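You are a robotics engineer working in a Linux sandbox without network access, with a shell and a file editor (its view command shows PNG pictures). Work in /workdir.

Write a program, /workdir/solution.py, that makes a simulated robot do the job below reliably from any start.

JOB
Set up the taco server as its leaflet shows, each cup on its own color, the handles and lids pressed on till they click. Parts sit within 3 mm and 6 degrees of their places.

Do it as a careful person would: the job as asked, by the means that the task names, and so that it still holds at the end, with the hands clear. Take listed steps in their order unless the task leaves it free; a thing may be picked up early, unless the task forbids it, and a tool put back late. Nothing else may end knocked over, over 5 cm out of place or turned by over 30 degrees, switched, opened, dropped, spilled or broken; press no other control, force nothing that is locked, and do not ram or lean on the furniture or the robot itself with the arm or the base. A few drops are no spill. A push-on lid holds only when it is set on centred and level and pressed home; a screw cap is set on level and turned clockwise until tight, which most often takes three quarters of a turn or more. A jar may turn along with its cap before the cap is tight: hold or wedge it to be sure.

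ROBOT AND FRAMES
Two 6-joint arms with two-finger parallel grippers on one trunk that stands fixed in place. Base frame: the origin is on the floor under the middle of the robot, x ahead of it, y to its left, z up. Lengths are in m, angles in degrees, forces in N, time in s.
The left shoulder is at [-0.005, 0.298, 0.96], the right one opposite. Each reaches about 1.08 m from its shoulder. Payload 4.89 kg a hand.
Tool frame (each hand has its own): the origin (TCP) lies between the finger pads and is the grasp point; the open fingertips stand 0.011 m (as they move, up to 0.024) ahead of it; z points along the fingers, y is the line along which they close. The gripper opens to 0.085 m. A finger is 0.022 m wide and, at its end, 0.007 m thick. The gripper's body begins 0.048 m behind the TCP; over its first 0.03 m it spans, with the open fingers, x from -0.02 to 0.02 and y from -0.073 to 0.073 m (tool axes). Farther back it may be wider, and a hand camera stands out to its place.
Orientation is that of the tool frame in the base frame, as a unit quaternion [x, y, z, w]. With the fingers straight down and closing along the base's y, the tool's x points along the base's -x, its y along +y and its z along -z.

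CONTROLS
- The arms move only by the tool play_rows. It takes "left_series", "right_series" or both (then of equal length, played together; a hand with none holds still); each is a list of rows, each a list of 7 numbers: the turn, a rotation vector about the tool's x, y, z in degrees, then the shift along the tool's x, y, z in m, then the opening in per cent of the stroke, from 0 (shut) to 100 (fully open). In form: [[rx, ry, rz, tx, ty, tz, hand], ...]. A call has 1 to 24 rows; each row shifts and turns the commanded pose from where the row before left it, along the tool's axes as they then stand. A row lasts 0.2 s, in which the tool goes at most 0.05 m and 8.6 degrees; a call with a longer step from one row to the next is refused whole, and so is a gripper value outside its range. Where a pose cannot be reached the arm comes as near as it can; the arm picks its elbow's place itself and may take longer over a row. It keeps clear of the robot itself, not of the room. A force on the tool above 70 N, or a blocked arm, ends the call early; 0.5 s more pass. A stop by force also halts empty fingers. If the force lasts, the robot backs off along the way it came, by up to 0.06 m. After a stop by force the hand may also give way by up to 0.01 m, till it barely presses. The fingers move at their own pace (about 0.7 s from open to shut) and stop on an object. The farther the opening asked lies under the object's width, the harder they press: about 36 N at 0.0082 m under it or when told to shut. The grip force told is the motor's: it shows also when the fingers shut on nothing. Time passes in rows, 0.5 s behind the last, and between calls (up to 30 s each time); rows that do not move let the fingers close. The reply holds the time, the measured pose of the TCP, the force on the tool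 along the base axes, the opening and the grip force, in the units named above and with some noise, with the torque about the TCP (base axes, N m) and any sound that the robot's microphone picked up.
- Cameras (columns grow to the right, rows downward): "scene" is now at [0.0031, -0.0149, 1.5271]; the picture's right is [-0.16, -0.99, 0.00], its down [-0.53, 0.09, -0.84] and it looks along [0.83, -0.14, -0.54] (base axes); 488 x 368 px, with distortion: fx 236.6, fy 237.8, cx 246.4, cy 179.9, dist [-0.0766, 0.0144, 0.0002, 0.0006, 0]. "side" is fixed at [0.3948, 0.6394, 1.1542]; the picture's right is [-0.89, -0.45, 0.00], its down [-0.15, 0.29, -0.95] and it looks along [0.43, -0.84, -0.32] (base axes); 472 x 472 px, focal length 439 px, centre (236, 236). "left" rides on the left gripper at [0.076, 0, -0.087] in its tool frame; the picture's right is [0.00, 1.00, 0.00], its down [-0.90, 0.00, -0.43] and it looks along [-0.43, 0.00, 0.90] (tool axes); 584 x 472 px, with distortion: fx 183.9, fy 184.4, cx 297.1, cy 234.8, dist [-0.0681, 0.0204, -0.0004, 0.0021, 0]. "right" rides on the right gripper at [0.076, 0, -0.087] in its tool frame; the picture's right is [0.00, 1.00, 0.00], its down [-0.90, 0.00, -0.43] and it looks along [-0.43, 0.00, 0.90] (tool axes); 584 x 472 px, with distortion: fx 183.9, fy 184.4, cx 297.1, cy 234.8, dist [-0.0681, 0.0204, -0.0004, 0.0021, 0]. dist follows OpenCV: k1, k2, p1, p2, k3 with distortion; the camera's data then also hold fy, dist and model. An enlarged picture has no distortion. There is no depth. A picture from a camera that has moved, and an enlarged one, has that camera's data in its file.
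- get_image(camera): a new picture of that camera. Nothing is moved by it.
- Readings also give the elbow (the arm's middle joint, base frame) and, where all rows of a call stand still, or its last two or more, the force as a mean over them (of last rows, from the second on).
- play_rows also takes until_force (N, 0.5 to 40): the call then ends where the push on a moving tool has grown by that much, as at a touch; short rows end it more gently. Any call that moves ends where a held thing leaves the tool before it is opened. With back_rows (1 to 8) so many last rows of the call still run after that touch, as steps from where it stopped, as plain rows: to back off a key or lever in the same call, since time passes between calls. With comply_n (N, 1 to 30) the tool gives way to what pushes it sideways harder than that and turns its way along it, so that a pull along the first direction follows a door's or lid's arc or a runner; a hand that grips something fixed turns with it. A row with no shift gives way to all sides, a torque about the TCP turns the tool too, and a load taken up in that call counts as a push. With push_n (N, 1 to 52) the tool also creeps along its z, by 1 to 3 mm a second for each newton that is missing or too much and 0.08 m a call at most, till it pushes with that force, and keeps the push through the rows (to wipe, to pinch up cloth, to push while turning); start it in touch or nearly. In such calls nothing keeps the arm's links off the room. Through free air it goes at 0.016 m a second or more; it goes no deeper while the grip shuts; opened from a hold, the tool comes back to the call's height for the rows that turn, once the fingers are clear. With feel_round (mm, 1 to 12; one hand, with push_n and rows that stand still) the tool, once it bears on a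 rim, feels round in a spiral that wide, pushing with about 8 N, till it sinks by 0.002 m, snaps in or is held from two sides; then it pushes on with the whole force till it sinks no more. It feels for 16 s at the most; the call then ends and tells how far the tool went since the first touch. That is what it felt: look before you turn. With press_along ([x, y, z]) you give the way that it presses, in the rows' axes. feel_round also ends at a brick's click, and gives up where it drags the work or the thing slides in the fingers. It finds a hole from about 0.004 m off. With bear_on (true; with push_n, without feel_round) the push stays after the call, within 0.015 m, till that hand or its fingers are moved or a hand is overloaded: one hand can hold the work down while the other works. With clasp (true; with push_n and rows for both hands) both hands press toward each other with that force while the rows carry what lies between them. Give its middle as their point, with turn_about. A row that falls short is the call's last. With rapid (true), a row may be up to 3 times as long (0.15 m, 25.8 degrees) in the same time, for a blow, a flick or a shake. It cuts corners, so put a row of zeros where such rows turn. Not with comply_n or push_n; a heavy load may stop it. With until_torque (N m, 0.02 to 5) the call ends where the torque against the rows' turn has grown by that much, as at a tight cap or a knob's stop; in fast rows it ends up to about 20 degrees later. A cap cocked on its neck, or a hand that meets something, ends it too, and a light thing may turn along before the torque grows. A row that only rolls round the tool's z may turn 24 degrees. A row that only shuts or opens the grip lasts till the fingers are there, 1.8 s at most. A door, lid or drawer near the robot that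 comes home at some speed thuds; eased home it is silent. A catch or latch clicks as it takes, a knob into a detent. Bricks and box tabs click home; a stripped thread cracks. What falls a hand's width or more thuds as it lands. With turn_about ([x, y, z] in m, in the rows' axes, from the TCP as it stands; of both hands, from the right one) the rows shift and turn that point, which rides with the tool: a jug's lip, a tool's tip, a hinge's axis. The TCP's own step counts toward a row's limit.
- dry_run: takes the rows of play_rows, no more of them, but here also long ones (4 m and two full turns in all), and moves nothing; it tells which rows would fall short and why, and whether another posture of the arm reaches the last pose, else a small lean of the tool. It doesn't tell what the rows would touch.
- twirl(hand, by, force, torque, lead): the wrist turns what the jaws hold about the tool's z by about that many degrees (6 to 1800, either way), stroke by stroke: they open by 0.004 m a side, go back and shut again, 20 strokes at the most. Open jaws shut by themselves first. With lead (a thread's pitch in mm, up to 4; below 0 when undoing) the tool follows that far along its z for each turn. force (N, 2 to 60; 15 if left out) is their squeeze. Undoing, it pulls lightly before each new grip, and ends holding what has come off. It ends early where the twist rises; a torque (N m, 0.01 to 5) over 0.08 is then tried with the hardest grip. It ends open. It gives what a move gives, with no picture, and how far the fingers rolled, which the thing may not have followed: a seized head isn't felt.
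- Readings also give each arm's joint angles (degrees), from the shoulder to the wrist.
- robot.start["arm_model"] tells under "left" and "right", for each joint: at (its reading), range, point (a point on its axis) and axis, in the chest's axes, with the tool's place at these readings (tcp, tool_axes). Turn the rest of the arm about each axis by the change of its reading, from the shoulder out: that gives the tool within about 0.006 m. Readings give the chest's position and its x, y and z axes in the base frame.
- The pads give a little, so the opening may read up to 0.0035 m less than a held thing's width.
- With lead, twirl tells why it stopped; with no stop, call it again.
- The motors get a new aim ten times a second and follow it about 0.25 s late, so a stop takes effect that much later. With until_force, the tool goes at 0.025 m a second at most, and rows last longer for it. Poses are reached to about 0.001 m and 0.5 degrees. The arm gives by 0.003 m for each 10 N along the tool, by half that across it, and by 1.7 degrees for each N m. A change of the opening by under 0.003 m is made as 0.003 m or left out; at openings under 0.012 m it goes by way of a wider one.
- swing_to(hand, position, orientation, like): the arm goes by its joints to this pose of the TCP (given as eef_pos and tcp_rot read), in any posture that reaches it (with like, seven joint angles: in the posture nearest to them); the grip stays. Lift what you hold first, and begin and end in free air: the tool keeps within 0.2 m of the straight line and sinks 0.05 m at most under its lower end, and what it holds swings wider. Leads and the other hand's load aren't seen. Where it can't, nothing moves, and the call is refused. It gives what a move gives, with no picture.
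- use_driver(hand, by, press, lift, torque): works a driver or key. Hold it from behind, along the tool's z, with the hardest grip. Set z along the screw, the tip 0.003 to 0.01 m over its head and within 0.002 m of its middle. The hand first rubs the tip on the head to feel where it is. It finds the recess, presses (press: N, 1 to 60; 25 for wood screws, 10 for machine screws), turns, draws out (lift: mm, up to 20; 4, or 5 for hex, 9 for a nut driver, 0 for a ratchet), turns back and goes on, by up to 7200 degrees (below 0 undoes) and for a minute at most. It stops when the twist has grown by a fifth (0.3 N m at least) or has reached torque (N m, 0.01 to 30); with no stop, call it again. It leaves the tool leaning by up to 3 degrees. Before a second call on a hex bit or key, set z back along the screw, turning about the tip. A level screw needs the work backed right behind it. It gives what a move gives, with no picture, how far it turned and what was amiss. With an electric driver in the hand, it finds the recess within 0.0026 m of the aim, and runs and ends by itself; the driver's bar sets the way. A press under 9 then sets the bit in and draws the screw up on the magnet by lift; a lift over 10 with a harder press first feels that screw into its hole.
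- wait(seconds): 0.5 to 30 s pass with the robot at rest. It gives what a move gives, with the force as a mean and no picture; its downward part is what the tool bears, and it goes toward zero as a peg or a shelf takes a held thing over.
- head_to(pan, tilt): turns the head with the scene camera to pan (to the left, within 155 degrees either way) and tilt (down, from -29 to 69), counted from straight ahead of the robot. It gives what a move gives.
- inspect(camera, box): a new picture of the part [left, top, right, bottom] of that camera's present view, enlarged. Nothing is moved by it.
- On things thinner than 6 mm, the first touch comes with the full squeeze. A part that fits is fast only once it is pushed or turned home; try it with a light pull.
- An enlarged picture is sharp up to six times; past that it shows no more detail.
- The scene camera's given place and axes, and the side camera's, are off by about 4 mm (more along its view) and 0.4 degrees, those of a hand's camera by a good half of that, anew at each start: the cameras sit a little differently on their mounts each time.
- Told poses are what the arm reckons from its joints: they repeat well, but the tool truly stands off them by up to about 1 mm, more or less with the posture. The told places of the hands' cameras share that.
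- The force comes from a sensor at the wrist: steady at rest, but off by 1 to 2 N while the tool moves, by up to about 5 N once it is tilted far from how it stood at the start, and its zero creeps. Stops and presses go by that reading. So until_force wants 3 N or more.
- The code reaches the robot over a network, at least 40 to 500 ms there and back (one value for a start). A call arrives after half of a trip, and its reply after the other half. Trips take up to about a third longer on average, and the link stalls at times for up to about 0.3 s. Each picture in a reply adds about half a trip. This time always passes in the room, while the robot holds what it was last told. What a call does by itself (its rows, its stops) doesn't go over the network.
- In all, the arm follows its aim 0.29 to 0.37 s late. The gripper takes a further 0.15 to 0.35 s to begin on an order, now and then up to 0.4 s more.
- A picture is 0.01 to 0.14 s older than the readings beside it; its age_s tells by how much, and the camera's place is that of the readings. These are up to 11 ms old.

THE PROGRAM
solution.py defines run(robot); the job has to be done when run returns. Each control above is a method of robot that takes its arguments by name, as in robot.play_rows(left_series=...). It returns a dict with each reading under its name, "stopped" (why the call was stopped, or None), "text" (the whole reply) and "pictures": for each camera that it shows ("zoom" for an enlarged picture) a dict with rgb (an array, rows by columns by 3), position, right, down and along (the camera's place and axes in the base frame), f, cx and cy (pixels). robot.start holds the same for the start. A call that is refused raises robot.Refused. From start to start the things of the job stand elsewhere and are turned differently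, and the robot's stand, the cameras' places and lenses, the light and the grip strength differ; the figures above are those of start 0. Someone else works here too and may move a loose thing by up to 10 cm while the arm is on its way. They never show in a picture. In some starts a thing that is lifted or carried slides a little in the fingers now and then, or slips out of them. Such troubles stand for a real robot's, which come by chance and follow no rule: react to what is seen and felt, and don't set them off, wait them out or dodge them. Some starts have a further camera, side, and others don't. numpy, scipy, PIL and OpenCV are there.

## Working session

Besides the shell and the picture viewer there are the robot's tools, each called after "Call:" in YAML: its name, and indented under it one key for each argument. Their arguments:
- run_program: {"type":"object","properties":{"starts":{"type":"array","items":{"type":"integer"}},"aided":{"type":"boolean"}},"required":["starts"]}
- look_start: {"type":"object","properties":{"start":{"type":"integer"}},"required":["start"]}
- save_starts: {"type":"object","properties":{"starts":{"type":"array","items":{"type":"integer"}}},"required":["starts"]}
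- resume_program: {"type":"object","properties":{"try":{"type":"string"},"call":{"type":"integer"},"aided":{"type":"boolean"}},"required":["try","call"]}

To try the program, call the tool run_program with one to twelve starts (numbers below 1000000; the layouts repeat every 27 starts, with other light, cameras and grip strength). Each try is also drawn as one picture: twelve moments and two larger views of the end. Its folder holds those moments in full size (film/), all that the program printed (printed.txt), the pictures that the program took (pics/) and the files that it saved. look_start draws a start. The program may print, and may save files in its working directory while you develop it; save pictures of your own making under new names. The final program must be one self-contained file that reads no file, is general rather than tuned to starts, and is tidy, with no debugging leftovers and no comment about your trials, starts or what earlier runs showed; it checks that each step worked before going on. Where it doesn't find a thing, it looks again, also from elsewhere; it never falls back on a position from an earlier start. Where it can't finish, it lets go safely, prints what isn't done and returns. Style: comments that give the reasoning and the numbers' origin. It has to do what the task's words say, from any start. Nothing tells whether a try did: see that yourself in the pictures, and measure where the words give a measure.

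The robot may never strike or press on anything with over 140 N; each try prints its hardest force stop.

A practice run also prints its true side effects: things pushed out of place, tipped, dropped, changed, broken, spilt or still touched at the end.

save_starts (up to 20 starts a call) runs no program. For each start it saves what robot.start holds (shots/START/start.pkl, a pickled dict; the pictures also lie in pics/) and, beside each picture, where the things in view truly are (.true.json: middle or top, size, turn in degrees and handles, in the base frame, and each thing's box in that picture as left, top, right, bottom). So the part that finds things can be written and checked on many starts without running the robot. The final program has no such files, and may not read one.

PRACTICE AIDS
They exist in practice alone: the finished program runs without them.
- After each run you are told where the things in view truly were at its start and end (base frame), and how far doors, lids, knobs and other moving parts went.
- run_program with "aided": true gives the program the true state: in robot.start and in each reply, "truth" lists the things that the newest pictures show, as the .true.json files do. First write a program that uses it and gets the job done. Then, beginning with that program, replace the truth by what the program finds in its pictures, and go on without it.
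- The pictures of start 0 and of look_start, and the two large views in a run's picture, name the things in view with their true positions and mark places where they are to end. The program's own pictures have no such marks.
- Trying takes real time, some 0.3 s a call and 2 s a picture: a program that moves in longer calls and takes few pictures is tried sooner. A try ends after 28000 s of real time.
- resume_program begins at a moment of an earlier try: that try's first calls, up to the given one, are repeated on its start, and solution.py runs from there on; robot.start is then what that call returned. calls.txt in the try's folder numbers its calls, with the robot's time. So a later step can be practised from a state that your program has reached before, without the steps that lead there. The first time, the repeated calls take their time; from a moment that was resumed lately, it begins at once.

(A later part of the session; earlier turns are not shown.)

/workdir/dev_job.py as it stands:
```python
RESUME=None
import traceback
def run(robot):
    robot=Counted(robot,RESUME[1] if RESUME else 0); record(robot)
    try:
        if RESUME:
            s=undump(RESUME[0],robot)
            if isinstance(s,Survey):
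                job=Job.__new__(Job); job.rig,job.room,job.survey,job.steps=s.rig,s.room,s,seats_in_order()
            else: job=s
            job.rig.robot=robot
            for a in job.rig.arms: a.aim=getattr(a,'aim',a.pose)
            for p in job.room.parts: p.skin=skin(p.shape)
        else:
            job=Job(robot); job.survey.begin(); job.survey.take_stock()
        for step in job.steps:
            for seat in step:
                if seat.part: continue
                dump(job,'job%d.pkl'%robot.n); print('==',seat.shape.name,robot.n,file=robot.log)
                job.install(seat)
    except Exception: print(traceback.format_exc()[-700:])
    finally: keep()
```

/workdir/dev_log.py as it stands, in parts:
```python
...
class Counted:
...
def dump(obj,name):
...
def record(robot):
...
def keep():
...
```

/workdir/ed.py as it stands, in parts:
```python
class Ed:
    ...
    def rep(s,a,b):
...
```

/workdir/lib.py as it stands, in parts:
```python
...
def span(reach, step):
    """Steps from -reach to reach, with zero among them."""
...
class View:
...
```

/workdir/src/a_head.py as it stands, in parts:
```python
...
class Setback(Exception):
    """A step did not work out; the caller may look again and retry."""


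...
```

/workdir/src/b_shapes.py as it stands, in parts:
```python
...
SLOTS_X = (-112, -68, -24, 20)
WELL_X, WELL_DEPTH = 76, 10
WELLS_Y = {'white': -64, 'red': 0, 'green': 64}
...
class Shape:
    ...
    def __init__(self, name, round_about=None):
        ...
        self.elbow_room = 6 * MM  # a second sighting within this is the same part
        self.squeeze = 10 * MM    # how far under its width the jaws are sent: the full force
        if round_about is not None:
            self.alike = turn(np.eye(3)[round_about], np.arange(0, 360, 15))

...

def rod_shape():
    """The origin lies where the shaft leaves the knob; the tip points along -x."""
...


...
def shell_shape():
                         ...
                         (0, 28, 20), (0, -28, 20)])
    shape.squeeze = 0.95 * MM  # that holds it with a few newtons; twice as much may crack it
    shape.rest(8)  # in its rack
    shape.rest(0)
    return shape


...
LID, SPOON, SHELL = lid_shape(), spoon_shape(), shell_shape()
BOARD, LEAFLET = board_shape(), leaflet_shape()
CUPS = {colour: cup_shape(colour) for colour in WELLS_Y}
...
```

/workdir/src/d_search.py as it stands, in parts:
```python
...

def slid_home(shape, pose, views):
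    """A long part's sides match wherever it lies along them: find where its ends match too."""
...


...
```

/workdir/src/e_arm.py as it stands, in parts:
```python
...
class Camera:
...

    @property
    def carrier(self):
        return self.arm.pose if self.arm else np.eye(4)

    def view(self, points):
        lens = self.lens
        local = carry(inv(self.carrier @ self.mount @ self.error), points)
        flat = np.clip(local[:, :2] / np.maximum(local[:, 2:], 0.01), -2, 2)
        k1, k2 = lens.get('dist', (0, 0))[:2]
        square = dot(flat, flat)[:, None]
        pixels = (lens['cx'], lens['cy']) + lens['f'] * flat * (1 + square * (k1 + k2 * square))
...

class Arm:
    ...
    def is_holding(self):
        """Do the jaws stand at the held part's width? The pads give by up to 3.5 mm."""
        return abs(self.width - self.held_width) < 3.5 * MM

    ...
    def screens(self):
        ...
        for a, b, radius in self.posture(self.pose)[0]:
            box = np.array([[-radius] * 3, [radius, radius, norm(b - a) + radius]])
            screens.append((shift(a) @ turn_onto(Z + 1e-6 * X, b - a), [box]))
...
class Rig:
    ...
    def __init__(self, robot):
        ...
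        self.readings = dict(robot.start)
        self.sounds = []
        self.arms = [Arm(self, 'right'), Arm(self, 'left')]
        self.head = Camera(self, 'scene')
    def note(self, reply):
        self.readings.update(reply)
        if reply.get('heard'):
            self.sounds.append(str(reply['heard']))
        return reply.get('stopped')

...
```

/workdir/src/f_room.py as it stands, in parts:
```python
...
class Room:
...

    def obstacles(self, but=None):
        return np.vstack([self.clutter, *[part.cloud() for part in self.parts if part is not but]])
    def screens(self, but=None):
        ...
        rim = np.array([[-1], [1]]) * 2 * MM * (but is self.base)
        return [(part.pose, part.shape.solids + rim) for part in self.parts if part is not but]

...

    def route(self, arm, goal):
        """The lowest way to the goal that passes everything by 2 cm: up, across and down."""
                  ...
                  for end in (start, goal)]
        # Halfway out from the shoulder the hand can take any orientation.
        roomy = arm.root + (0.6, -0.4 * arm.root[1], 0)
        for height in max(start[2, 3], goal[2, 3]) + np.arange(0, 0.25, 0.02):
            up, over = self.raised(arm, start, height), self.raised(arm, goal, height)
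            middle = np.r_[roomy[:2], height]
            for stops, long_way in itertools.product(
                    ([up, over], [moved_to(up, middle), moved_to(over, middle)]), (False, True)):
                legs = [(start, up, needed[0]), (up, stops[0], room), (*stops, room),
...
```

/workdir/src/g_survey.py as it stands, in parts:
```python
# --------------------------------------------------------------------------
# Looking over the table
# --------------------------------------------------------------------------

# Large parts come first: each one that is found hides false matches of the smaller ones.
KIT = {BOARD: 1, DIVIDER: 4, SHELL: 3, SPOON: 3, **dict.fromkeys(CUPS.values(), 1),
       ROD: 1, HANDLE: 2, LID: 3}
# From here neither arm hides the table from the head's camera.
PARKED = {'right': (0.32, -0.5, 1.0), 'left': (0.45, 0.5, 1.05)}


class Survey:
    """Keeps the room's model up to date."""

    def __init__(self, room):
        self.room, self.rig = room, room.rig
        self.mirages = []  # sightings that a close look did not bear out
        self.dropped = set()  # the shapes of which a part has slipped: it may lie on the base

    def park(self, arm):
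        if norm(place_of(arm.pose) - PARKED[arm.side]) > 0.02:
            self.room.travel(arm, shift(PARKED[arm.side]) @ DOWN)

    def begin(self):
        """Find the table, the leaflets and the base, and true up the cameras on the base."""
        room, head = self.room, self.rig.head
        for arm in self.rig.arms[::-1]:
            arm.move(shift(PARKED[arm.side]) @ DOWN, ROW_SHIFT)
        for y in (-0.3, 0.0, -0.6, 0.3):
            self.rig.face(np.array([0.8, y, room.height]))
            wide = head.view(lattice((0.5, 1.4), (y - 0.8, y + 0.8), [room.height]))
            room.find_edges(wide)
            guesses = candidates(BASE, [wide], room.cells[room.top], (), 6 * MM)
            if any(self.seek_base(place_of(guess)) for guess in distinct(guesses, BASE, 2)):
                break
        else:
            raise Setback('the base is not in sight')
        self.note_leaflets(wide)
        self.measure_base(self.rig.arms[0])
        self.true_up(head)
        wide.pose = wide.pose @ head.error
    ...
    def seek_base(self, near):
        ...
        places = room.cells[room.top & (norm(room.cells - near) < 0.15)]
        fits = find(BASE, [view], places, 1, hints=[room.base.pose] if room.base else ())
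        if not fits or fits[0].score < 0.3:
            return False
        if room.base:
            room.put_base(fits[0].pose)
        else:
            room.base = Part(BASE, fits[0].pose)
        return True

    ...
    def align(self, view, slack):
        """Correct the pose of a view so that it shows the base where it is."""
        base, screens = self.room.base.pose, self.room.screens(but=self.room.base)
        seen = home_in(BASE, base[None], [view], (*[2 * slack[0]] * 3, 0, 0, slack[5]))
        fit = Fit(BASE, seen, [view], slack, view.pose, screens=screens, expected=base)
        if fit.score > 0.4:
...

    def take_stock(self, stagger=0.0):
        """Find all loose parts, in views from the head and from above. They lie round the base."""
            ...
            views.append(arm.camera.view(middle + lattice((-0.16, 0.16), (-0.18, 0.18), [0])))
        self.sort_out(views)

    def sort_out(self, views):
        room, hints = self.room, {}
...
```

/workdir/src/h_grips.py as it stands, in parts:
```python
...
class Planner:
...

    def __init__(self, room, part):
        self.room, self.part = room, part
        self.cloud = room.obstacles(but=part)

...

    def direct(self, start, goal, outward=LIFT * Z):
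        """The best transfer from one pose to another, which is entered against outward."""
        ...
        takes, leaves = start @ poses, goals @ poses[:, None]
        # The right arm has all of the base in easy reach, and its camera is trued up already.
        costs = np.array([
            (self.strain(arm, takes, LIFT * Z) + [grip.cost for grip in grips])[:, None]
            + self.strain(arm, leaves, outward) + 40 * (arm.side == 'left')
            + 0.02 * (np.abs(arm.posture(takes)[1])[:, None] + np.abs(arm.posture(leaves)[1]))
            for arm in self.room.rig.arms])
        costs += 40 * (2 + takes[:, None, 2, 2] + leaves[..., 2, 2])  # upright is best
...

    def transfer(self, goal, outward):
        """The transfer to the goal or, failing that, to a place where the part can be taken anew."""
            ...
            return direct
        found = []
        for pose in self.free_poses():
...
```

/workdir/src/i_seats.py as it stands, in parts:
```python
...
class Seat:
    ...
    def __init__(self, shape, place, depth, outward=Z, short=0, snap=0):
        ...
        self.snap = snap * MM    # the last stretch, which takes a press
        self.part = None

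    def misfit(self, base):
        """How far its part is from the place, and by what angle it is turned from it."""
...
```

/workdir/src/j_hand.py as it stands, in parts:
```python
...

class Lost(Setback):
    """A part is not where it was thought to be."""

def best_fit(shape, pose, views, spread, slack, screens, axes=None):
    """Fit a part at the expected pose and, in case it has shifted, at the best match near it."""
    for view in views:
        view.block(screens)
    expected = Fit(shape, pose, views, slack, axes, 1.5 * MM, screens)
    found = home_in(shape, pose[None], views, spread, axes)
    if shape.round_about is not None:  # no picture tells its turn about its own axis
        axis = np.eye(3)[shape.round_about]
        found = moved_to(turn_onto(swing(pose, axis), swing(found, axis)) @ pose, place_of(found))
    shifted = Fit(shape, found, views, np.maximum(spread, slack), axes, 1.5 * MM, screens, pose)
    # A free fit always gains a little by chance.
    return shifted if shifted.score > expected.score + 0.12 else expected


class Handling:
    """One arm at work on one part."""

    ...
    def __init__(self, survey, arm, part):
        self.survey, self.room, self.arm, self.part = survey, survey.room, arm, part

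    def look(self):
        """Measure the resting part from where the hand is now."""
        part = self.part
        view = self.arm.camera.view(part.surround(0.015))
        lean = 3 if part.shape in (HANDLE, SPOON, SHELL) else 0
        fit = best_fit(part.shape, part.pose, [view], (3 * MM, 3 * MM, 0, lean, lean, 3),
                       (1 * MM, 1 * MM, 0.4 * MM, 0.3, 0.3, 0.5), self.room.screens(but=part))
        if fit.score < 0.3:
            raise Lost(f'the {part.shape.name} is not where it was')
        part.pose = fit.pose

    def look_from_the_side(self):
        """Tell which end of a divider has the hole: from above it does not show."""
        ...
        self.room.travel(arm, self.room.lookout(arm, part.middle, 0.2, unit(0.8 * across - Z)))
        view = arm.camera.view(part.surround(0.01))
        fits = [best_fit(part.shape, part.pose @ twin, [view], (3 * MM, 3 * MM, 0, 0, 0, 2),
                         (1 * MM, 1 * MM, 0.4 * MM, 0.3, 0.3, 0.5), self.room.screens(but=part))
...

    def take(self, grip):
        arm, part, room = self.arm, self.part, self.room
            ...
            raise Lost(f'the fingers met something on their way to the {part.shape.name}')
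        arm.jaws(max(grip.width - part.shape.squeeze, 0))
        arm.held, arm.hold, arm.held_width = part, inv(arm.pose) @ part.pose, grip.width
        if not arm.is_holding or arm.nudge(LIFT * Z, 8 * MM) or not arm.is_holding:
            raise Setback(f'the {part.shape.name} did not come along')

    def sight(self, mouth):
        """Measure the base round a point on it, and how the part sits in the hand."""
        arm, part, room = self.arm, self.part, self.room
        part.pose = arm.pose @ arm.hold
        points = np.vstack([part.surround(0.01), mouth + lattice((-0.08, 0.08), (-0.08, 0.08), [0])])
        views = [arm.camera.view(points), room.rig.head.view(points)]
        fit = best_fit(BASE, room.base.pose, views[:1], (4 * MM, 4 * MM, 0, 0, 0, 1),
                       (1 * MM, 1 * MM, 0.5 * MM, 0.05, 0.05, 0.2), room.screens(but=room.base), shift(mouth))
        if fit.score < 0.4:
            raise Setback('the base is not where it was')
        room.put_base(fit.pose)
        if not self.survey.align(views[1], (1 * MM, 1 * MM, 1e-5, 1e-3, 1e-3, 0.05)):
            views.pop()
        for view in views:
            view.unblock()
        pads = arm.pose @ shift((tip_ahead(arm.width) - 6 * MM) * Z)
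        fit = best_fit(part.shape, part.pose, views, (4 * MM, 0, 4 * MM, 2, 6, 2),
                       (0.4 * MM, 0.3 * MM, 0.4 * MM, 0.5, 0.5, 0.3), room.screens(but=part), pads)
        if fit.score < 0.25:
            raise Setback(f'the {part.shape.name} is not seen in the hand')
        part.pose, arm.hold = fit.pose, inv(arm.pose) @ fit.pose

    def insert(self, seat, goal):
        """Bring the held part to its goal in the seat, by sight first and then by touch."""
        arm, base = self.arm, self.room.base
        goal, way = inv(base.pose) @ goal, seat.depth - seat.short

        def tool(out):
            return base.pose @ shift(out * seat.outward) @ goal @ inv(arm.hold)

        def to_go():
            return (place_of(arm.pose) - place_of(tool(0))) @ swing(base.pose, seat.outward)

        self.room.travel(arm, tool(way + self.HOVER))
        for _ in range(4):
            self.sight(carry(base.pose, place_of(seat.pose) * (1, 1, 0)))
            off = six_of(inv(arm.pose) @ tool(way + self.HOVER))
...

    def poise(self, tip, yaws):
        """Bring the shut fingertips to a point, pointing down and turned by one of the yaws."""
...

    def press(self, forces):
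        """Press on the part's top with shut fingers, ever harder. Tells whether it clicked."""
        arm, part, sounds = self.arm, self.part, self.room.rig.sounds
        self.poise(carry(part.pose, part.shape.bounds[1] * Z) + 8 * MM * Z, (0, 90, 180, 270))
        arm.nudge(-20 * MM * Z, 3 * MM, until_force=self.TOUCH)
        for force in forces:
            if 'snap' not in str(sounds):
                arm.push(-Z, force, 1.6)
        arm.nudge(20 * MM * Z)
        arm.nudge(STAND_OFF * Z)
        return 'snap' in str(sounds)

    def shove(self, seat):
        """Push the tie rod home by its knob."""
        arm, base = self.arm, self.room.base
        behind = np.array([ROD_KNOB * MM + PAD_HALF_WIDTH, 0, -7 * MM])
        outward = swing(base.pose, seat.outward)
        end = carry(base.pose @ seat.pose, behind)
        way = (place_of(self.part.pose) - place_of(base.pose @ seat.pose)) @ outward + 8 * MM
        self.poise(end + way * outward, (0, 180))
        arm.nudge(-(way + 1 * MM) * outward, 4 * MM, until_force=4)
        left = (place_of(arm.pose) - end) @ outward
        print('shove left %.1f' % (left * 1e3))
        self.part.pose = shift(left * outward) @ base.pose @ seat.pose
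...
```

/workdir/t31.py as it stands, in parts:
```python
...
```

View /workdir/pics/m.png

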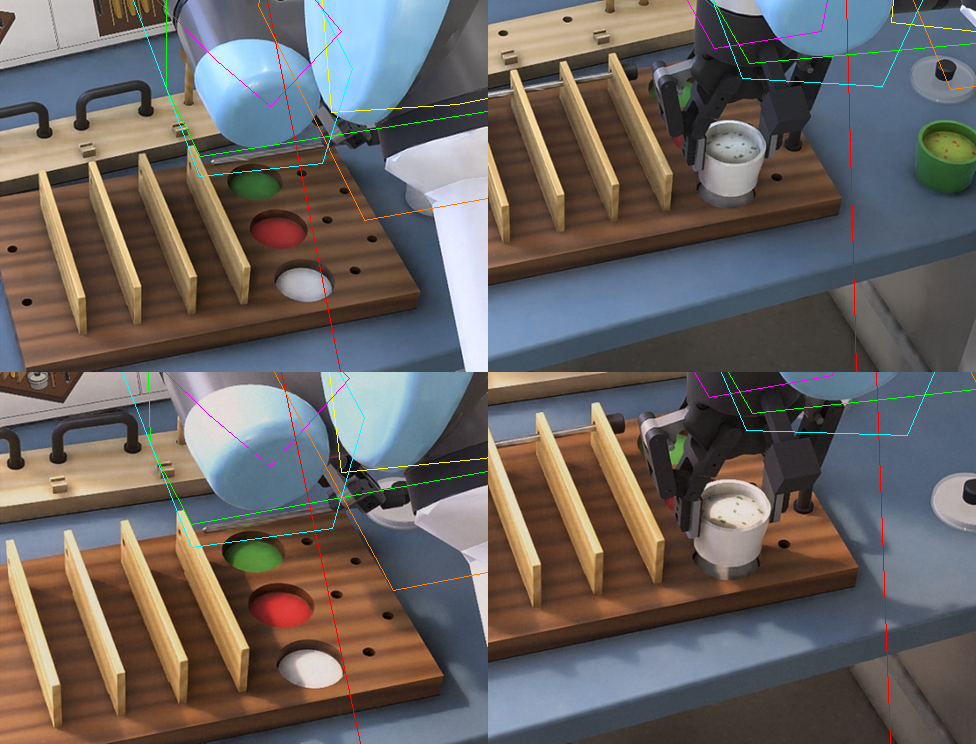

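```bash
cd /workdir && cat ed.py dry.py dry.sh mock.py | head -120
```

```text
class Ed:
    def __init__(s,p): import os; s.p=p if os.path.exists(p) else '/workdir/src/'+p; s.s=open(s.p).read()
    def __enter__(s): return s
    def __exit__(s,t,*a):
        if t is None: open(s.p,'w').write(s.s)
    def rep(s,a,b):
        assert s.s.count(a)==1,(s.s.count(a),a)
        s.s=s.s.replace(a,b)
    def block(s,start,end,new):
        assert s.s.count(start)==1,(s.s.count(start),start)
        a=s.s.index(start); b=s.s.index(end,a+1) if end else len(s.s); s.s=s.s[:a]+new+s.s[b:]
# logic and route test with a kinematic mock: perception always agrees
import rec as R, sys, time, traceback, types
from rec import *
import mock
class M(mock.Mock):
    calls=pics=0
    def play_rows(s,**k):
        s.calls+=1; r=super().play_rows(**k)
        if 'push_n' in k: r['heard']='snap'
        return r
def view(s,p):
    s.rig.robot.pics+=1
    return types.SimpleNamespace(pose=np.eye(4),block=lambda *a:0,unblock=lambda:0)
Camera.view=view; Survey.align=lambda *a:True; Arm.is_holding=property(lambda s:s.held is not None)
R.best_fit=lambda shape,pose,*a,**k: types.SimpleNamespace(pose=pose,score=1,shape=shape); R.colour_match=lambda *a:[1]
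R.home_in=lambda s,p,*a,**k:p[0]; R.mount_error=lambda v,p:(np.eye(4),p)
for r in sys.argv[1:]:
    s=state(r); m=M(int(r.split('start')[1])%27%20); s.rig.robot=m; s.rig.readings.update(m.r); s.rig.arms[0].camera.trued=True; s.rig.arms[1].camera.trued=False
    for a in s.rig.arms: a.aim=a.pose; a.move(shift(PARKED[a.side])@DOWN)
    job=Job.__new__(Job); job.rig,job.room,job.survey,job.steps=s.rig,s.room,s,seats_in_order(); t=time.time()
    R.print=lambda *a,**k:0
    try:
        for step in job.steps:
            for seat in step: job.install(seat)
    except Exception: print(seat.shape.name,traceback.format_exc()[-900:])
    print(r,m.calls,m.pics,m.rows,'%.0fs'%(time.time()-t),flush=True)
(timeout 500 python3 -u dry.py 010_start0 013_start{1,2,7} 014_start3 >o1.txt 2>&1 & timeout 500 python3 -u dry.py 013_start{9,11,13,17} 014_start6 >o2.txt 2>&1; wait); cat o1.txt o2.txt
from data import *
class Mock:
    Refused=ValueError
    def __init__(s,n=0):
        s.start=pickle.load(open(f'/workdir/shots/{n}/start.pkl','rb')); s.r={k:v for k,v in s.start.items() if k!='pictures'}; s.rows=0
    def play_rows(s,**k):
        for side in ('left','right'):
            if side+'_series' in k:
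                P=shift(s.r[side+'_eef_pos']); P[:3,:3]=Rotation.from_quat(s.r[side+'_tcp_rot']).as_matrix()
                for r in k[side+'_series']:
                    assert norm(r[:3])<=8.6 and norm(r[3:6])<=.05
                    P=P@motion(np.r_[r[3:6],r[:3]]); s.r[side+'_width']=r[6]/100*STROKE; s.rows+=1
                s.r[side+'_eef_pos']=P[:3,3]; s.r[side+'_tcp_rot']=Rotation.from_matrix(P[:3,:3]).as_quat()
        return dict(s.r,stopped=None)
```

```bash
cd /workdir && cat > e1.py <<'E'
from ed import Ed
with Ed('a_head.py') as e:
    e.rep('''    """A step did not work out; the caller may look again and retry."""
''','''    """A step did not work out; it may be tried again."""


class Lost(Setback):
    """Something is not where it was thought to be: the table has to be looked over again."""
''')
with Ed('b_shapes.py') as e:
    e.rep("WELL_X, WELL_DEPTH = 76, 10","WELL_X, WELL_DEPTH = 76, 9")
    e.rep("""the full force
""","""the full force
        self.brittle = False
""")
    e.rep("""may crack it
""","""may crack it
    shape.brittle = True
""")
    e.rep("def rod_shape():",'''def rack_shape():
    """The base with its dividers, which still show when other parts hide most of it."""
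    shape = base_shape()
    for x in SLOTS_X:
        shape.block((x - 3, -78, -3), (x + 3, 78, 42), (1, 10, 4))
    shape.samples = [rows[(rows[:, 2] > 0) | (i < len(BASE.samples))]
                     for i, rows in enumerate(shape.samples)]
    return shape


def rod_shape():''')
    e.rep("BOARD, LEAFLET = board_shape(), leaflet_shape()","RACK, BOARD, LEAFLET = rack_shape(), board_shape(), leaflet_shape()")
with Ed('d_search.py') as e:
    e.rep("def slid_home(",'''def best_fit(shape, pose, views, spread, slack, screens, axes=None):
    """Fit a part at the expected pose and, in case it has shifted, at the best match near it."""
    for view in views:
        view.unblock()
        view.block(screens)
    expected = Fit(shape, pose, views, slack, axes, 1.5 * MM, screens)
    found = home_in(shape, pose[None], views, spread, axes)
    if shape.round_about is not None:  # no picture tells its turn about its own axis
        axis = np.eye(3)[shape.round_about]
        found = moved_to(turn_onto(swing(pose, axis), swing(found, axis)) @ pose, place_of(found))
    shifted = Fit(shape, found, views, np.maximum(spread, slack), axes, 1.5 * MM, screens, pose)
    # A free fit always gains a little by chance.
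    return shifted if shifted.score > expected.score + 0.12 else expected


def slid_home(''')
with Ed('e_arm.py') as e:
    e.rep('''        """Do the jaws stand at the held part's width? The pads give by up to 3.5 mm."""
        return abs(self.width - self.held_width) < 3.5 * MM''','''        """Empty jaws reach the opening asked for, and press only when they are shut."""
        return self.width > self.opening + 0.2 * MM + (self.opening == 0) * MM and self.reading('gripper_force') > 0.7''')
    e.rep("""        return self.width > self.opening + 0.2 * MM + (self.opening == 0) * MM and self.reading('gripper_force') > 0.7""",
          """        return self.width > 2 * MM and self.reading('gripper_force') > 0.7""")
    e.rep('''"""Empty jaws reach the opening asked for, and press only when they are shut."""''','''"""Empty jaws press only when they are shut; at rest the force reads under 0.4 N."""''')
    e.rep("box = np.array([[-radius] * 3, [radius, radius, norm(b - a) + radius]])","box = np.outer((-0.72, 0.72), [radius] * 3) + [0 * Z, norm(b - a) * Z]")
with Ed('f_room.py') as e:
    e.rep('''    def obstacles(self''','''    @property
    def landmark(self):
        """The wire model by which the base is measured."""
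        dividers = sum(part.seated and part.shape is DIVIDER for part in self.parts)
        return RACK if dividers == len(SLOTS_X) else BASE

    def is_on_base(self, part):
        return (np.abs(carry(inv(self.base.pose), part.middle)) < BASE.bounds[1])[:2].all()

    def obstacles(self''')
    e.rep('''        return [(part.pose, part.shape.solids + rim) for part in self.parts if part is not but]''',
'''        return [(part.pose, part.shape.solids + rim * (-0.2 if part.shape is DIVIDER else 1))
                for part in self.parts if part is not but]''')
with Ed('g_survey.py') as e:
    e.rep("fits = find(BASE, [view], places, 1, hints=","fits = find(room.landmark, [view], places, 1, hints=")
    e.rep("""        if room.base:
            room.put_base(fits[0].pose)
        else:
            room.base = Part(BASE, fits[0].pose)
""","""        x, y, _ = place_of(fits[0].pose)
        level = shift((x, y, room.height)) @ turn(Z, heading(swing(fits[0].pose, X))) @ BASE.rests[0]
        room.base = room.base or Part(BASE, level)
        room.put_base(level)
""")
    e.rep("""        base, screens = self.room.base.pose, self.room.screens(but=self.room.base)
        seen = home_in(BASE, base[None], [view], (*[2 * slack[0]] * 3, 0, 0, slack[5]))
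        fit = Fit(BASE, seen,""","""        shape, base = self.room.landmark, self.room.base.pose
        screens = self.room.screens(but=self.room.base)
        seen = home_in(shape, base[None], [view], (*[2 * slack[0]] * 3, 0, 0, slack[5]))
        fit = Fit(shape, seen,""")
    e.rep("""    def take_stock(""",'''    def views_on_base(self, arm, points):
        """Views of some points from a hand and from the head, with the base measured anew."""
        room = self.room
        near, far = arm.camera.view(points), self.rig.head.view(points)
        fit = best_fit(room.landmark, room.base.pose, [near], (4 * MM, 4 * MM, 0, 0, 0, 1),
                       (1 * MM, 1 * MM, 0.5 * MM, 0.05, 0.05, 0.2), room.screens(but=room.base),
                       shift(points.mean(0)))
        if fit.score < 0.4:
            raise Lost('the base is not where it was')
        room.put_base(fit.pose)
        return [near, far] if self.align(far, (1 * MM, 1 * MM, 1e-5, 1e-3, 1e-3, 0.05)) else [near]

    def take_stock(''')
with Ed('h_grips.py') as e:
    e.rep("""    def __init__(self, room, part):
        self.room, self.part = room, part
""","""    def __init__(self, room, part, failed_grips=()):
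        self.room, self.part, self.failed_grips = room, part, failed_grips
""")
    e.rep("""    def direct(self""",'''    def screening(self, arm, tools, point):
        """By how many millimetres, up to 20, the arm comes too near the head's sight of a point."""
        centres, radii = arm.spheres(tools)
        beside = norm(np.cross(centres - point, unit(place_of(self.room.rig.head.mount) - point)))
        return np.clip(20 - (beside - radii).min(-1) / MM, 0, 20)

    def direct(self''')
    e.rep("""        # The right arm has all""","""        prices = [grip.cost + 15 * sum(grip is other for other in self.failed_grips) for grip in grips]
        over_goal = carry(goal, self.part.shape.middle) + outward
        # The right arm has all""")
    e.rep("+ [grip.cost for grip in grips])[:, None]","+ prices)[:, None]")
    e.rep("""== 'left')
""","""== 'left')
            + 0.5 * self.screening(arm, shift(outward) @ leaves, over_goal)
""")
    e.block("    def transfer(self","        found = []",'''    def staged(self, goal, outward):
        """A transfer to a free place, from where a new grip brings the part to the goal."""
''')
with Ed('i_seats.py') as e:
    e.rep("        self.part = None\n","        self.part, self.clicked = None, False\n")
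    e.rep("snap=5","snap=4")
with Ed('j_hand.py') as e:
    e.block("class Lost","class Handling","")
    e.rep('''    def look(self):
        """Measure the resting part from where the hand is now."""
        part = self.part
        view = self.arm.camera.view(part.surround(0.015))
        lean = 3 if part.shape in (HANDLE, SPOON, SHELL) else 0
        fit = best_fit(part.shape, part.pose, [view], (3 * MM, 3 * MM, 0, lean, lean, 3),
                       (1 * MM, 1 * MM, 0.4 * MM, 0.3, 0.3, 0.5), self.room.screens(but=part))
        if fit.score < 0.3:
''','''    def look(self, twins=(np.eye(4),)):
        """Measure the resting part from where the hand is now."""
        part = self.part
        view = self.arm.camera.view(part.surround(0.015))
        lean = 3 if part.shape in (HANDLE, SPOON, SHELL) else 0
        fits = [best_fit(part.shape, part.pose @ twin, [view], (3 * MM, 3 * MM, 0, lean, lean, 3),
                         (1 * MM, 1 * MM, 0.4 * MM, 0.3, 0.3, 0.5), self.room.screens(but=part))
                for twin in twins]
        fit = max(fits, key=lambda fit: fit.score)
        if fit.score < 0.3:
            self.survey.mirages.append(part)
''')
    e.block("        view = arm.camera.view(part.surround(0.01))\n","    def take(","        self.look(part.shape.twins)\n\n")
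    e.block("        arm.jaws(max(grip.width - part","    def poise(",'''        arm.held, arm.hold, arm.held_width = part, inv(arm.pose) @ part.pose, grip.width
        arm.jaws(max(grip.width - part.shape.squeeze, 0))
        if part.shape.brittle and not arm.is_holding:
            arm.jaws(grip.width + 4 * MM)  # the jaws make no small steps
            arm.jaws(grip.width - 1.3 * part.shape.squeeze)
        # The pads give by up to 3.5 mm.
        if not arm.is_holding or abs(arm.width - grip.width) > 3.5 * MM:
            self.let_go()
            raise Setback(f'the jaws missed the {part.shape.name}')
        self.origin = part.pose
        if arm.nudge(LIFT * Z, 8 * MM) or not arm.is_holding:
            raise Setback(f'the {part.shape.name} did not come along')

    def sight(self, mouth):
        """Measure the base round a point on it, and how the part sits in the hand."""
        arm, part, room = self.arm, self.part, self.room
        part.pose = arm.pose @ arm.hold
        views = self.survey.views_on_base(arm, np.vstack(
            [part.surround(0.01), mouth + lattice((-0.08, 0.08), (-0.08, 0.08), (0, 0.04))]))
        pads = arm.pose @ shift((tip_ahead(arm.width) - 6 * MM) * Z)
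        fit = best_fit(part.shape, part.pose, views, (4 * MM, 0, 4 * MM, 2, 6, 2),
                       (0.4 * MM, 0.3 * MM, 0.4 * MM, 0.5, 0.5, 0.3), room.screens(but=part), pads)
        if fit.score < 0.25 or not arm.is_holding:
            raise Setback(f'the {part.shape.name} is not seen in the hand')
        part.pose, arm.hold = fit.pose, inv(arm.pose) @ fit.pose

    def sink(self, tool, inward, near_enough=1.5 * MM):
        """Go along inward to a tool pose, feeling for the way if need be. Gives what is left to go."""
        arm, brittle = self.arm, self.part.shape.brittle
        arm.move(shift((not brittle) * 0.5 * MM * inward) @ tool, 3 * MM,
                 until_force=3 if brittle else self.TOUCH)
        if place_of(tool - arm.pose) @ inward > near_enough and arm.is_holding and not brittle:
            arm.push(inward, 14, feel_round=3)
        return place_of(tool - arm.pose) @ inward

    def insert(self, seat, goal):
        """Bring the held part to its goal in the seat, by sight first and then by touch."""
        arm, base = self.arm, self.room.base
        goal, way = inv(base.pose) @ goal, seat.depth - seat.short

        def tool(out):
            return base.pose @ shift(out * seat.outward) @ goal @ inv(arm.hold)

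        self.room.travel(arm, tool(way + self.HOVER))
        for _ in range(4):
            self.sight(carry(base.pose, place_of(seat.pose) * (1, 1, 0)))
            off = six_of(inv(arm.pose) @ tool(way + self.HOVER))
            if norm(off[:3]) < 5 * MM and norm(off[3:]) < 4:
                arm.move(tool(way + 5 * MM))
                left = self.sink(tool(0), -swing(base.pose, seat.outward), 3 * MM if seat.snap else 1.5 * MM)
                print('   to go %.1f' % (left * 1e3), file=self.room.rig.robot.log)  # DEV
                if left < max(2.5 * MM, seat.snap):
                    return
            arm.move(tool(way + self.HOVER))
        raise Setback(f'the {self.part.shape.name} does not go into its place')

    def lay_down(self, goal):
        """Set the held part on the table, or back into its holder."""
        tool = goal @ inv(self.arm.hold)
        self.room.travel(self.arm, shift(LIFT * Z) @ tool)
        self.sink(tool, -Z)

    def let_go(self):
        arm, part = self.arm, self.part
        part.pose = arm.pose @ arm.hold
        opening, _ = Planner(self.room, part).opening(arm.pose, arm.held_width)
        arm.jaws(max(opening or 12 * MM, arm.width + 3 * MM))
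        arm.held = None
        arm.move(arm.pose @ shift(-STAND_OFF * Z), 0.01)

    def empty(self):
        """Free the hand after a setback. Tells whether the part had slipped out of it."""
        arm = self.arm
        arm.follow([], 4)  # jaws that lost their part take a moment to shut
        slipped = not arm.is_holding
        if not slipped:
            try:
                self.lay_down(self.origin)
            except Setback:
                arm.nudge((self.room.height - arm.pose[2, 3]) * Z, 5 * MM, until_force=4)
        self.let_go()
        return slipped

''')
    e.rep("survey, survey.room, arm, part\n","survey, survey.room, arm, part\n        self.origin = part.pose  # where the part was taken\n")
    e.block("    def press(",None,'''    def press(self, forces):
        """Press on the part's top with shut fingers, ever harder, till it clicks."""
        arm, part = self.arm, self.part
        self.poise(carry(part.pose, part.shape.bounds[1] * Z) + 8 * MM * Z, (0, 90, 180, 270))
        arm.nudge(-20 * MM * Z, 3 * MM, until_force=self.TOUCH)
        for force in forces:
            if not self.room.rig.clicked:
                arm.push(-Z, force, 1.6)
        arm.nudge(0.07 * Z)  # up to 25 mm of this only take the strain off the arm

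    def shove(self, seat):
        """Push the tie rod home by its knob."""
        arm, base = self.arm, self.room.base
        behind = np.array([ROD_KNOB * MM + PAD_HALF_WIDTH, 0, -7 * MM])
        outward = swing(base.pose, seat.outward)
        end = carry(base.pose @ seat.pose, behind)
        way = place_of(self.part.pose - base.pose @ seat.pose) @ outward + 8 * MM
        self.poise(end + way * outward, (0, 180))
        arm.nudge(-(way + 3 * MM) * outward, 3 * MM, until_force=4)
        self.part.pose = shift(max((place_of(arm.pose) - end) @ outward, 0) * outward) @ base.pose @ seat.pose
        arm.nudge(5 * MM * outward)
        arm.nudge(STAND_OFF * Z)
''')
with Ed('e_arm.py') as e:
    e.rep("        self.sounds = []\n","        self.clicked = False  # has a snap fit been heard since this was last reset?\n")
    e.rep("""        if reply.get('heard'):
            self.sounds.append(str(reply['heard']))
""","""        self.clicked |= 'snap' in str(reply.get('heard'))
""")
open('/workdir/src/k_job.py','w').write('''

# --------------------------------------------------------------------------
# The job
# --------------------------------------------------------------------------

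class Job:
    ATTEMPTS = 8  # at each place
    PRESSES = (15, 25, 35, 45, 52)  # newtons; a push fit takes up to 45
    TOLERANCE = (2.5 * MM, 5)       # a little inside the 3 mm and 6 degrees asked for

    def __init__(self, robot):
        self.rig = Rig(robot)
        self.room = Room(self.rig)
        self.survey = Survey(self.room)
        self.steps = seats_in_order()
        self.hand = None  # the handling that is under way
        self.failed_grips = []

    def handle(self, part, arm=None):
        """Put an arm to work on a part, with the other arm out of its way."""
        arm = arm or self.rig.arms[0]
        self.survey.park(self.rig.other(arm))
        if not arm.camera.trued:
            self.survey.true_up(arm.camera)
        self.hand = Handling(self.survey, arm, part)
        return self.hand

    def choose(self, seat, parts):
        """One of the parts, and its transfer to the seat or, failing that, to a handier place."""
        base = self.room.base.pose
        goal = base @ shift(seat.short * seat.outward) @ seat.pose
        outward = swing(base, seat.outward) * (seat.depth - seat.short + Handling.HOVER)
        planners = [Planner(self.room, part, self.failed_grips) for part in parts]
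        plans = [(each.part, each.direct(each.part.pose, goal, outward)) for each in planners]
        plans = [plan for plan in plans if plan[1]]
        if plans:  # the most awkward part goes first, while there is most room on the base
            return max(plans, key=lambda plan: plan[1].cost)
        for planner in planners:
            transfer = planner.staged(goal, outward)
            if transfer:
                return planner.part, transfer
        self.survey.mirages += parts
        raise Lost(f'no {seat.shape.name} is in sight and in reach')

    def bring(self, seat):
        """Fetch a part and put it into the seat."""
        room = self.room
        parts = [part for part in room.parts if part.shape is seat.shape and not part.seated]
        part, transfer = self.choose(seat, [part for part in parts if room.is_on_base(part.middle)] or parts)
        if part.shape is DIVIDER:
            self.handle(part).look_from_the_side()
            part, transfer = self.choose(seat, [part])
        for _ in range(3):
            hand = self.handle(part, transfer.arm)
            self.failed_grips.append(transfer.grip)  # until it has proved itself
            hand.take(transfer.grip)
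            if room.is_on_base(place_of(transfer.goal)):
                self.rig.clicked = False
                hand.insert(seat, transfer.goal)
                part.seated, seat.part = True, part
            else:
                hand.lay_down(transfer.goal)
            hand.let_go()
            self.failed_grips.pop()
            if part.seated:
                return
            part, transfer = self.choose(seat, [part])
        raise Setback(f'no grip serves for the {part.shape.name}')

    def is_home(self, seat, views):
        """Measure a seat's part in some views, and compare with its place."""
        part = seat.part
        fit = best_fit(part.shape, part.pose, views, (3 * MM, 3 * MM, 3 * MM, 2, 2, 2),
                       (1 * MM, 1 * MM, 0.7 * MM, 0.5, 0.5, 0.5), self.room.screens(but=part))
        if fit.seen > 15:
            if fit.score < 0.25:
                raise Lost(f'the {part.shape.name} is not in its place')
            part.pose = fit.pose
        print('   misfit', part.shape.name, '%.4f %.1f' % seat.misfit(self.room.base), file=self.rig.robot.log)  # DEV
        return np.less(seat.misfit(self.room.base), self.TOLERANCE).all()

    def check(self, seat):
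        """Is the part at its place, as seen from where the hand is now?"""
        return self.is_home(seat, self.survey.views_on_base(self.hand.arm, seat.part.surround(0.05)))

    def finish(self, seat):
        """Bring a part that has entered its seat all the way home."""
        shape, hand = seat.shape, self.hand
        home = self.check(seat)
        if seat.snap:
            if not self.rig.clicked:
                hand.press(self.PRESSES)
            home = seat.clicked = self.rig.clicked
        elif not home and shape is ROD:
            hand.shove(seat)
            home = self.check(seat)
        elif not home and shape in (DIVIDER, SPOON):
            hand.press(self.PRESSES[:1])
            home = self.check(seat)
        if not home:
            raise Setback(f'the {shape.name} does not sit right')

    def install(self, seat, may_lift):
        """Fill a seat, trying anew after each setback."""
        for attempt in range(self.ATTEMPTS):
            try:
                if self.survey.stale:
                    self.survey.take_stock(0.03 * (attempt % 3 - 1))
                if seat.part:
                    self.handle(seat.part).hover()
                else:
                    self.bring(seat)
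                return self.finish(seat)
            except Setback as setback:
                print(f'Trying again: {setback}.')
                self.survey.stale |= isinstance(setback, Lost)
                self.free_hand()
                # What is still in its seat gets a second look before it is taken out again.
                if seat.part and may_lift and seat.doubted:
                    self.survey.dropped.add(seat.shape)
                    seat.part.seated, seat.part = False, None
                seat.doubted = bool(seat.part)
        raise Setback(f'the {seat.shape.name} could not be put in')

    def free_hand(self):
        if self.hand and self.hand.arm.held and self.hand.empty():
            self.survey.dropped.add(self.hand.part.shape)
            self.survey.stale = True

    def review(self, seats):
        """The seats whose parts have been moved off their places by later work."""
        room, arm = self.room, self.handle(self.room.base).arm
        room.travel(arm, room.lookout(arm, room.base.middle, 0.28))
        off = []
        try:
            views = self.survey.views_on_base(arm, room.base.surround(0.04))
        except Lost:
            self.survey.stale = True
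            return seats
        for seat in seats:
            try:
                if not seat.clicked and not self.is_home(seat, views):
                    off.append(seat)
            except Lost:
                off.append(seat)
        return off

    def assemble(self):
        self.survey.begin()
        filled = []
        for step in self.steps:
            for seat in step:
                self.install(seat, seat.shape is not ROD)
                seat.done = True
            filled += step
            for seat in self.review(filled):
                seat.done = False
                self.install(seat, seat in step and seat.shape is not ROD)
                seat.done = True

    def withdraw(self):
        self.free_hand()
        for arm in self.rig.arms:
            self.survey.park(arm)
''')
with Ed('f_room.py') as e:
    e.rep("""    def is_on_base(self, part):
        return (np.abs(carry(inv(self.base.pose), part.middle))""","""    def is_on_base(self, point):
        return (np.abs(carry(inv(self.base.pose), point))""")
with Ed('i_seats.py') as e:
    e.rep("        self.part, self.clicked = None, False\n","        self.part = None\n        self.clicked = self.doubted = self.done = False\n")
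with Ed('g_survey.py') as e:
    e.rep("        self.mirages = []","        self.stale = True  # is a new look over the table due?\n        self.mirages = []")
    e.rep("        self.sort_out(views)\n","        self.sort_out(views)\n        self.stale = False\n")
with Ed('j_hand.py') as e:
    e.rep("    def look_from_the_side(","""    def hover(self):
        self.room.travel(self.arm, self.room.lookout(self.arm, self.part.middle, 0.22))

    def look_from_the_side(""")
with Ed('k_job.py') as e:
    e.rep("0.03 * (attempt % 3 - 1)","(0, 0.03, -0.03)[attempt % 3]")
open('/workdir/src/z_run.py','w').write('''

def run(robot):
    job = Job(robot)
    for work in (job.assemble, job.withdraw):
        try:
            work()
        except (Setback, robot.Refused) as setback:
            print(f'Stopped: {setback}.')
    missing = [seat.shape.name for step in job.steps for seat in step if not seat.done]
    print('Not done: ' + ', '.join(missing) if missing else 'The taco server is set up.')
''')
open('/workdir/dev_job.py','w').write('''
import traceback
exec_run=None
def run(robot):
    robot=Counted(robot); record(robot)
    import builtins
    def pr(*a,**k):
        if 'file' in k: builtins.print(*a,**k)
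        else: builtins.print(robot.n,*a); builtins.print('!!',*a,file=robot.log)
    globals()['print']=pr
    inst=Job.install
    def install(job,seat,*a):
        if seat.part: pr('review flags',seat.shape.name)
        print('==',seat.shape.name,robot.n,file=robot.log); return inst(job,seat,*a)
    Job.install=install
    br=Job.bring
    def bring(job,seat):
        dump(job,'job%d.pkl'%robot.n); return br(job,seat)
    Job.bring=bring
    job=Job(robot)
    try:
        for work in (job.assemble, job.withdraw):
            try: work()
            except Setback as setback: pr('Stopped:',setback)
        pr([seat.shape.name for step in job.steps for seat in step if not seat.done][:1] or 'ALL DONE')
    except Exception: pr(traceback.format_exc()[-700:])
    finally: keep()
''')
E
python3 e1.py; cat build.py; python3 build.py dev_log.py dev_job.py
python3 - <<'E'
s=open('/workdir/dry.py').read()
s=s.replace("score=1,shape=shape)","score=1,shape=shape,seen=50)")
a=s.index("    job=Job.__new__"); b=s.index("    print(r,m.calls")
s=s[:a]+'''    job=Job.__new__(Job); job.rig,job.room,job.survey,job.steps=s.rig,s.room,s,seats_in_order(); t=time.time()
    job.hand=None; job.failed_grips=[]; s.stale=False; s.dropped=set(); s.rig.clicked=False; m.log=open('/dev/null','w'); s.begin=lambda:0
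    def stock(*a): raise RuntimeError('stock')
    s.take_stock=stock
    try: job.assemble(); job.withdraw()
    except Exception: print(traceback.format_exc()[-900:]); dump((job.room.parts,[(a.aim,a.held,a.hold) for a in s.rig.arms]),'dry_fail.pkl')
'''+s[b:]
s=s.replace("        if 'push_n' in k: r['heard']='snap'\n","""        if 'push_n' in k: r['heard']='snap'
        for a in s.arms:
            if a.held: r[a.side+'_width']=max(r[a.side+'_width'],a.held_width)
""").replace("s.rig.robot=m;","s.rig.robot=m; m.arms=s.rig.arms;")
open('/workdir/dry.py','w').write(s)
E
bash dry.sh 2>&1 | uniq | cut -c1-160 | head -70
```

```text
import glob,sys
s=''.join(open(f).read() for f in sorted(glob.glob('/workdir/src/[a-y]_*.py')))
open('/workdir/lib.py','w').write(s)
if len(sys.argv)>1:
    extra=''.join('\n\n'+open(f).read() for f in sys.argv[1:] if f!='final')
    open('/workdir/solution.py','w').write(s.rstrip()+'\n'+extra)
Traceback (most recent call last):
  File "/workdir/dry.py", line 21, in <module>
    for a in s.rig.arms: a.aim=a.pose; a.move(shift(PARKED[a.side])@DOWN)
                                       ~~~~~~^^^^^^^^^^^^^^^^^^^^^^^^^^^^
  File "<string>", line 1077, in move
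  File "<string>", line 1068, in follow
  File "<string>", line 1059, in play
  File "<string>", line 1104, in note
AttributeError: 'Rig' object has no attribute 'clicked'
Traceback (most recent call last):
  File "/workdir/dry.py", line 21, in <module>
    for a in s.rig.arms: a.aim=a.pose; a.move(shift(PARKED[a.side])@DOWN)
                                       ~~~~~~^^^^^^^^^^^^^^^^^^^^^^^^^^^^
  File "<string>", line 1077, in move
  File "<string>", line 1068, in follow
  File "<string>", line 1059, in play
  File "<string>", line 1104, in note
AttributeError: 'Rig' object has no attribute 'clicked'
```

```bash
cd /workdir && sed -i "s/m.arms=s.rig.arms;/m.arms=s.rig.arms; s.rig.clicked=False;/" dry.py && cat > build.py <<'E'
import glob,sys
s=''.join(open(f).read() for f in sorted(glob.glob('/workdir/src/[a-y]_*.py')))
open('/workdir/lib.py','w').write(s)
if sys.argv[1:]==['final']:
    s=s.rstrip()+'\n'+open('/workdir/src/z_run.py').read()
    open('/workdir/solution.py','w').write(''.join(l for l in s.splitlines(True) if not l.rstrip().endswith('# DEV')))
elif len(sys.argv)>1:
    open('/workdir/solution.py','w').write(s.rstrip()+'\n'+''.join('\n\n'+open(f).read() for f in sys.argv[1:]))
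E
python3 build.py dev_log.py dev_job.py; bash dry.sh 2>&1 | uniq | cut -c1-160 | grep -v '^ ' | head -70
```

```text
010_start0 239 116 1658 6s
013_start1 231 115 1543 6s
013_start2 242 116 1636 8s
Trying again: the right arm finds no clear way.
Trying again: no handle is in sight and in reach.
Traceback (most recent call last):
RuntimeError: stock

013_start7 120 44 747 25s
014_start3 232 115 1538 6s
013_start9 242 116 1668 8s
013_start11 248 117 1713 9s
013_start13 245 115 1843 6s
013_start17 245 116 1699 8s
014_start6 232 115 1536 6s
```

```bash
cd /workdir && cat > t34.py <<'E'
import sys
src=open('dry.py').read()
hook='''
r0=Room.route
def route(s,arm,goal):
    try: return r0(s,arm,goal)
    except Setback:
        for nm,p in (('start',arm.aim),('goal',goal)):
            print(nm,place_of(p),'z',p[:3,2],'x',p[:3,0],arm.posture(p)[1:],s.allows(arm,p,True),arm.held and arm.held.shape.name,s.clearance(p,arm.opening,s.obstacles(arm.held),.02))
            print([ (int(s.allows(arm,s.raised(arm,p,p[2,3]+h))),round(float(s.clearance(s.raised(arm,p,p[2,3]+h),arm.opening,s.obstacles(arm.held),.02)),3)) for h in np.arange(0,.2,.02)])
        print(s.walls)
        raise SystemExit
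Room.route=route
'''
exec(src.replace('for r in sys.argv',hook+'for r in sys.argv'))
E
python3 t34.py 013_start7; python3 t31.py 013_start7 survey.pkl | grep -E "handle|leaf|board"
```

```text
start [ 1.04 -0.09  0.79] z [ 0.61  0.02 -0.79] x [0.79 0.02 0.61] (np.float64(-171.03245031231432), array(35.37)) True handle 0.01754094585935032
[(1, 0.018), (1, 0.02), (1, 0.02), (1, 0.02), (1, 0.02), (1, 0.02), (1, 0.02), (1, 0.02), (1, 0.02), (1, 0.02)]
goal [0.62 0.15 0.79] z [ 0.3   0.53 -0.79] x [0.4  0.69 0.61] (np.float64(156.18111615673843), array(4.46)) True handle 0.02
[(1, 0.02), (1, 0.02), (1, 0.02), (1, 0.02), (1, 0.02), (1, 0.02), (1, 0.02), (1, 0.02), (1, 0.02), (1, 0.02)]
[(array([ 0.94, -0.82,  0.  ]), array([-0.01,  1.  ,  0.  ])), (array([ 1.28, -0.06,  0.  ]), array([-1.  , -0.01,  0.  ]))]
leaflet [1.092 0.16  0.868] 1 tilt 30 False
leaflet [ 1.139 -0.39   0.868] 2 tilt 30 False
board [ 0.943 -0.375  0.753] -83 tilt 0 False
handle [ 0.96  -0.368  0.772] 7 tilt 0 False
handle [ 1.061 -0.111  0.747] -90 tilt 94 False
```

```bash
cd /workdir && cat > e1.py <<'E'
from ed import Ed
with Ed('f_room.py') as e:
    e.rep('''    def route(self''','''    def eased(self, arm, pose):
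        """The pose drawn in to the table's front, where the wrist can turn all the way round."""
        poses = moved_to(turn(Z, span(60, 10)) @ pose, (0.68, 0.6 * arm.root[1], pose[2, 3]))
        return poses[np.argmin(np.abs(arm.posture(poses)[1] - 0.8 * arm.posture(pose)[1]))]

    def route(self''')
    e.block("        # Halfway out","        for height in","")
    e.rep("            middle = np.r_[roomy[:2], height]\n","")
    e.rep("[moved_to(up, middle), moved_to(over, middle)]","[self.eased(arm, up), self.eased(arm, over)]")
E
python3 e1.py; python3 build.py dev_log.py dev_job.py; python3 dry.py 013_start7 010_start0
```

```text
013_start7 246 116 1698 8s
010_start0 239 116 1654 6s
```

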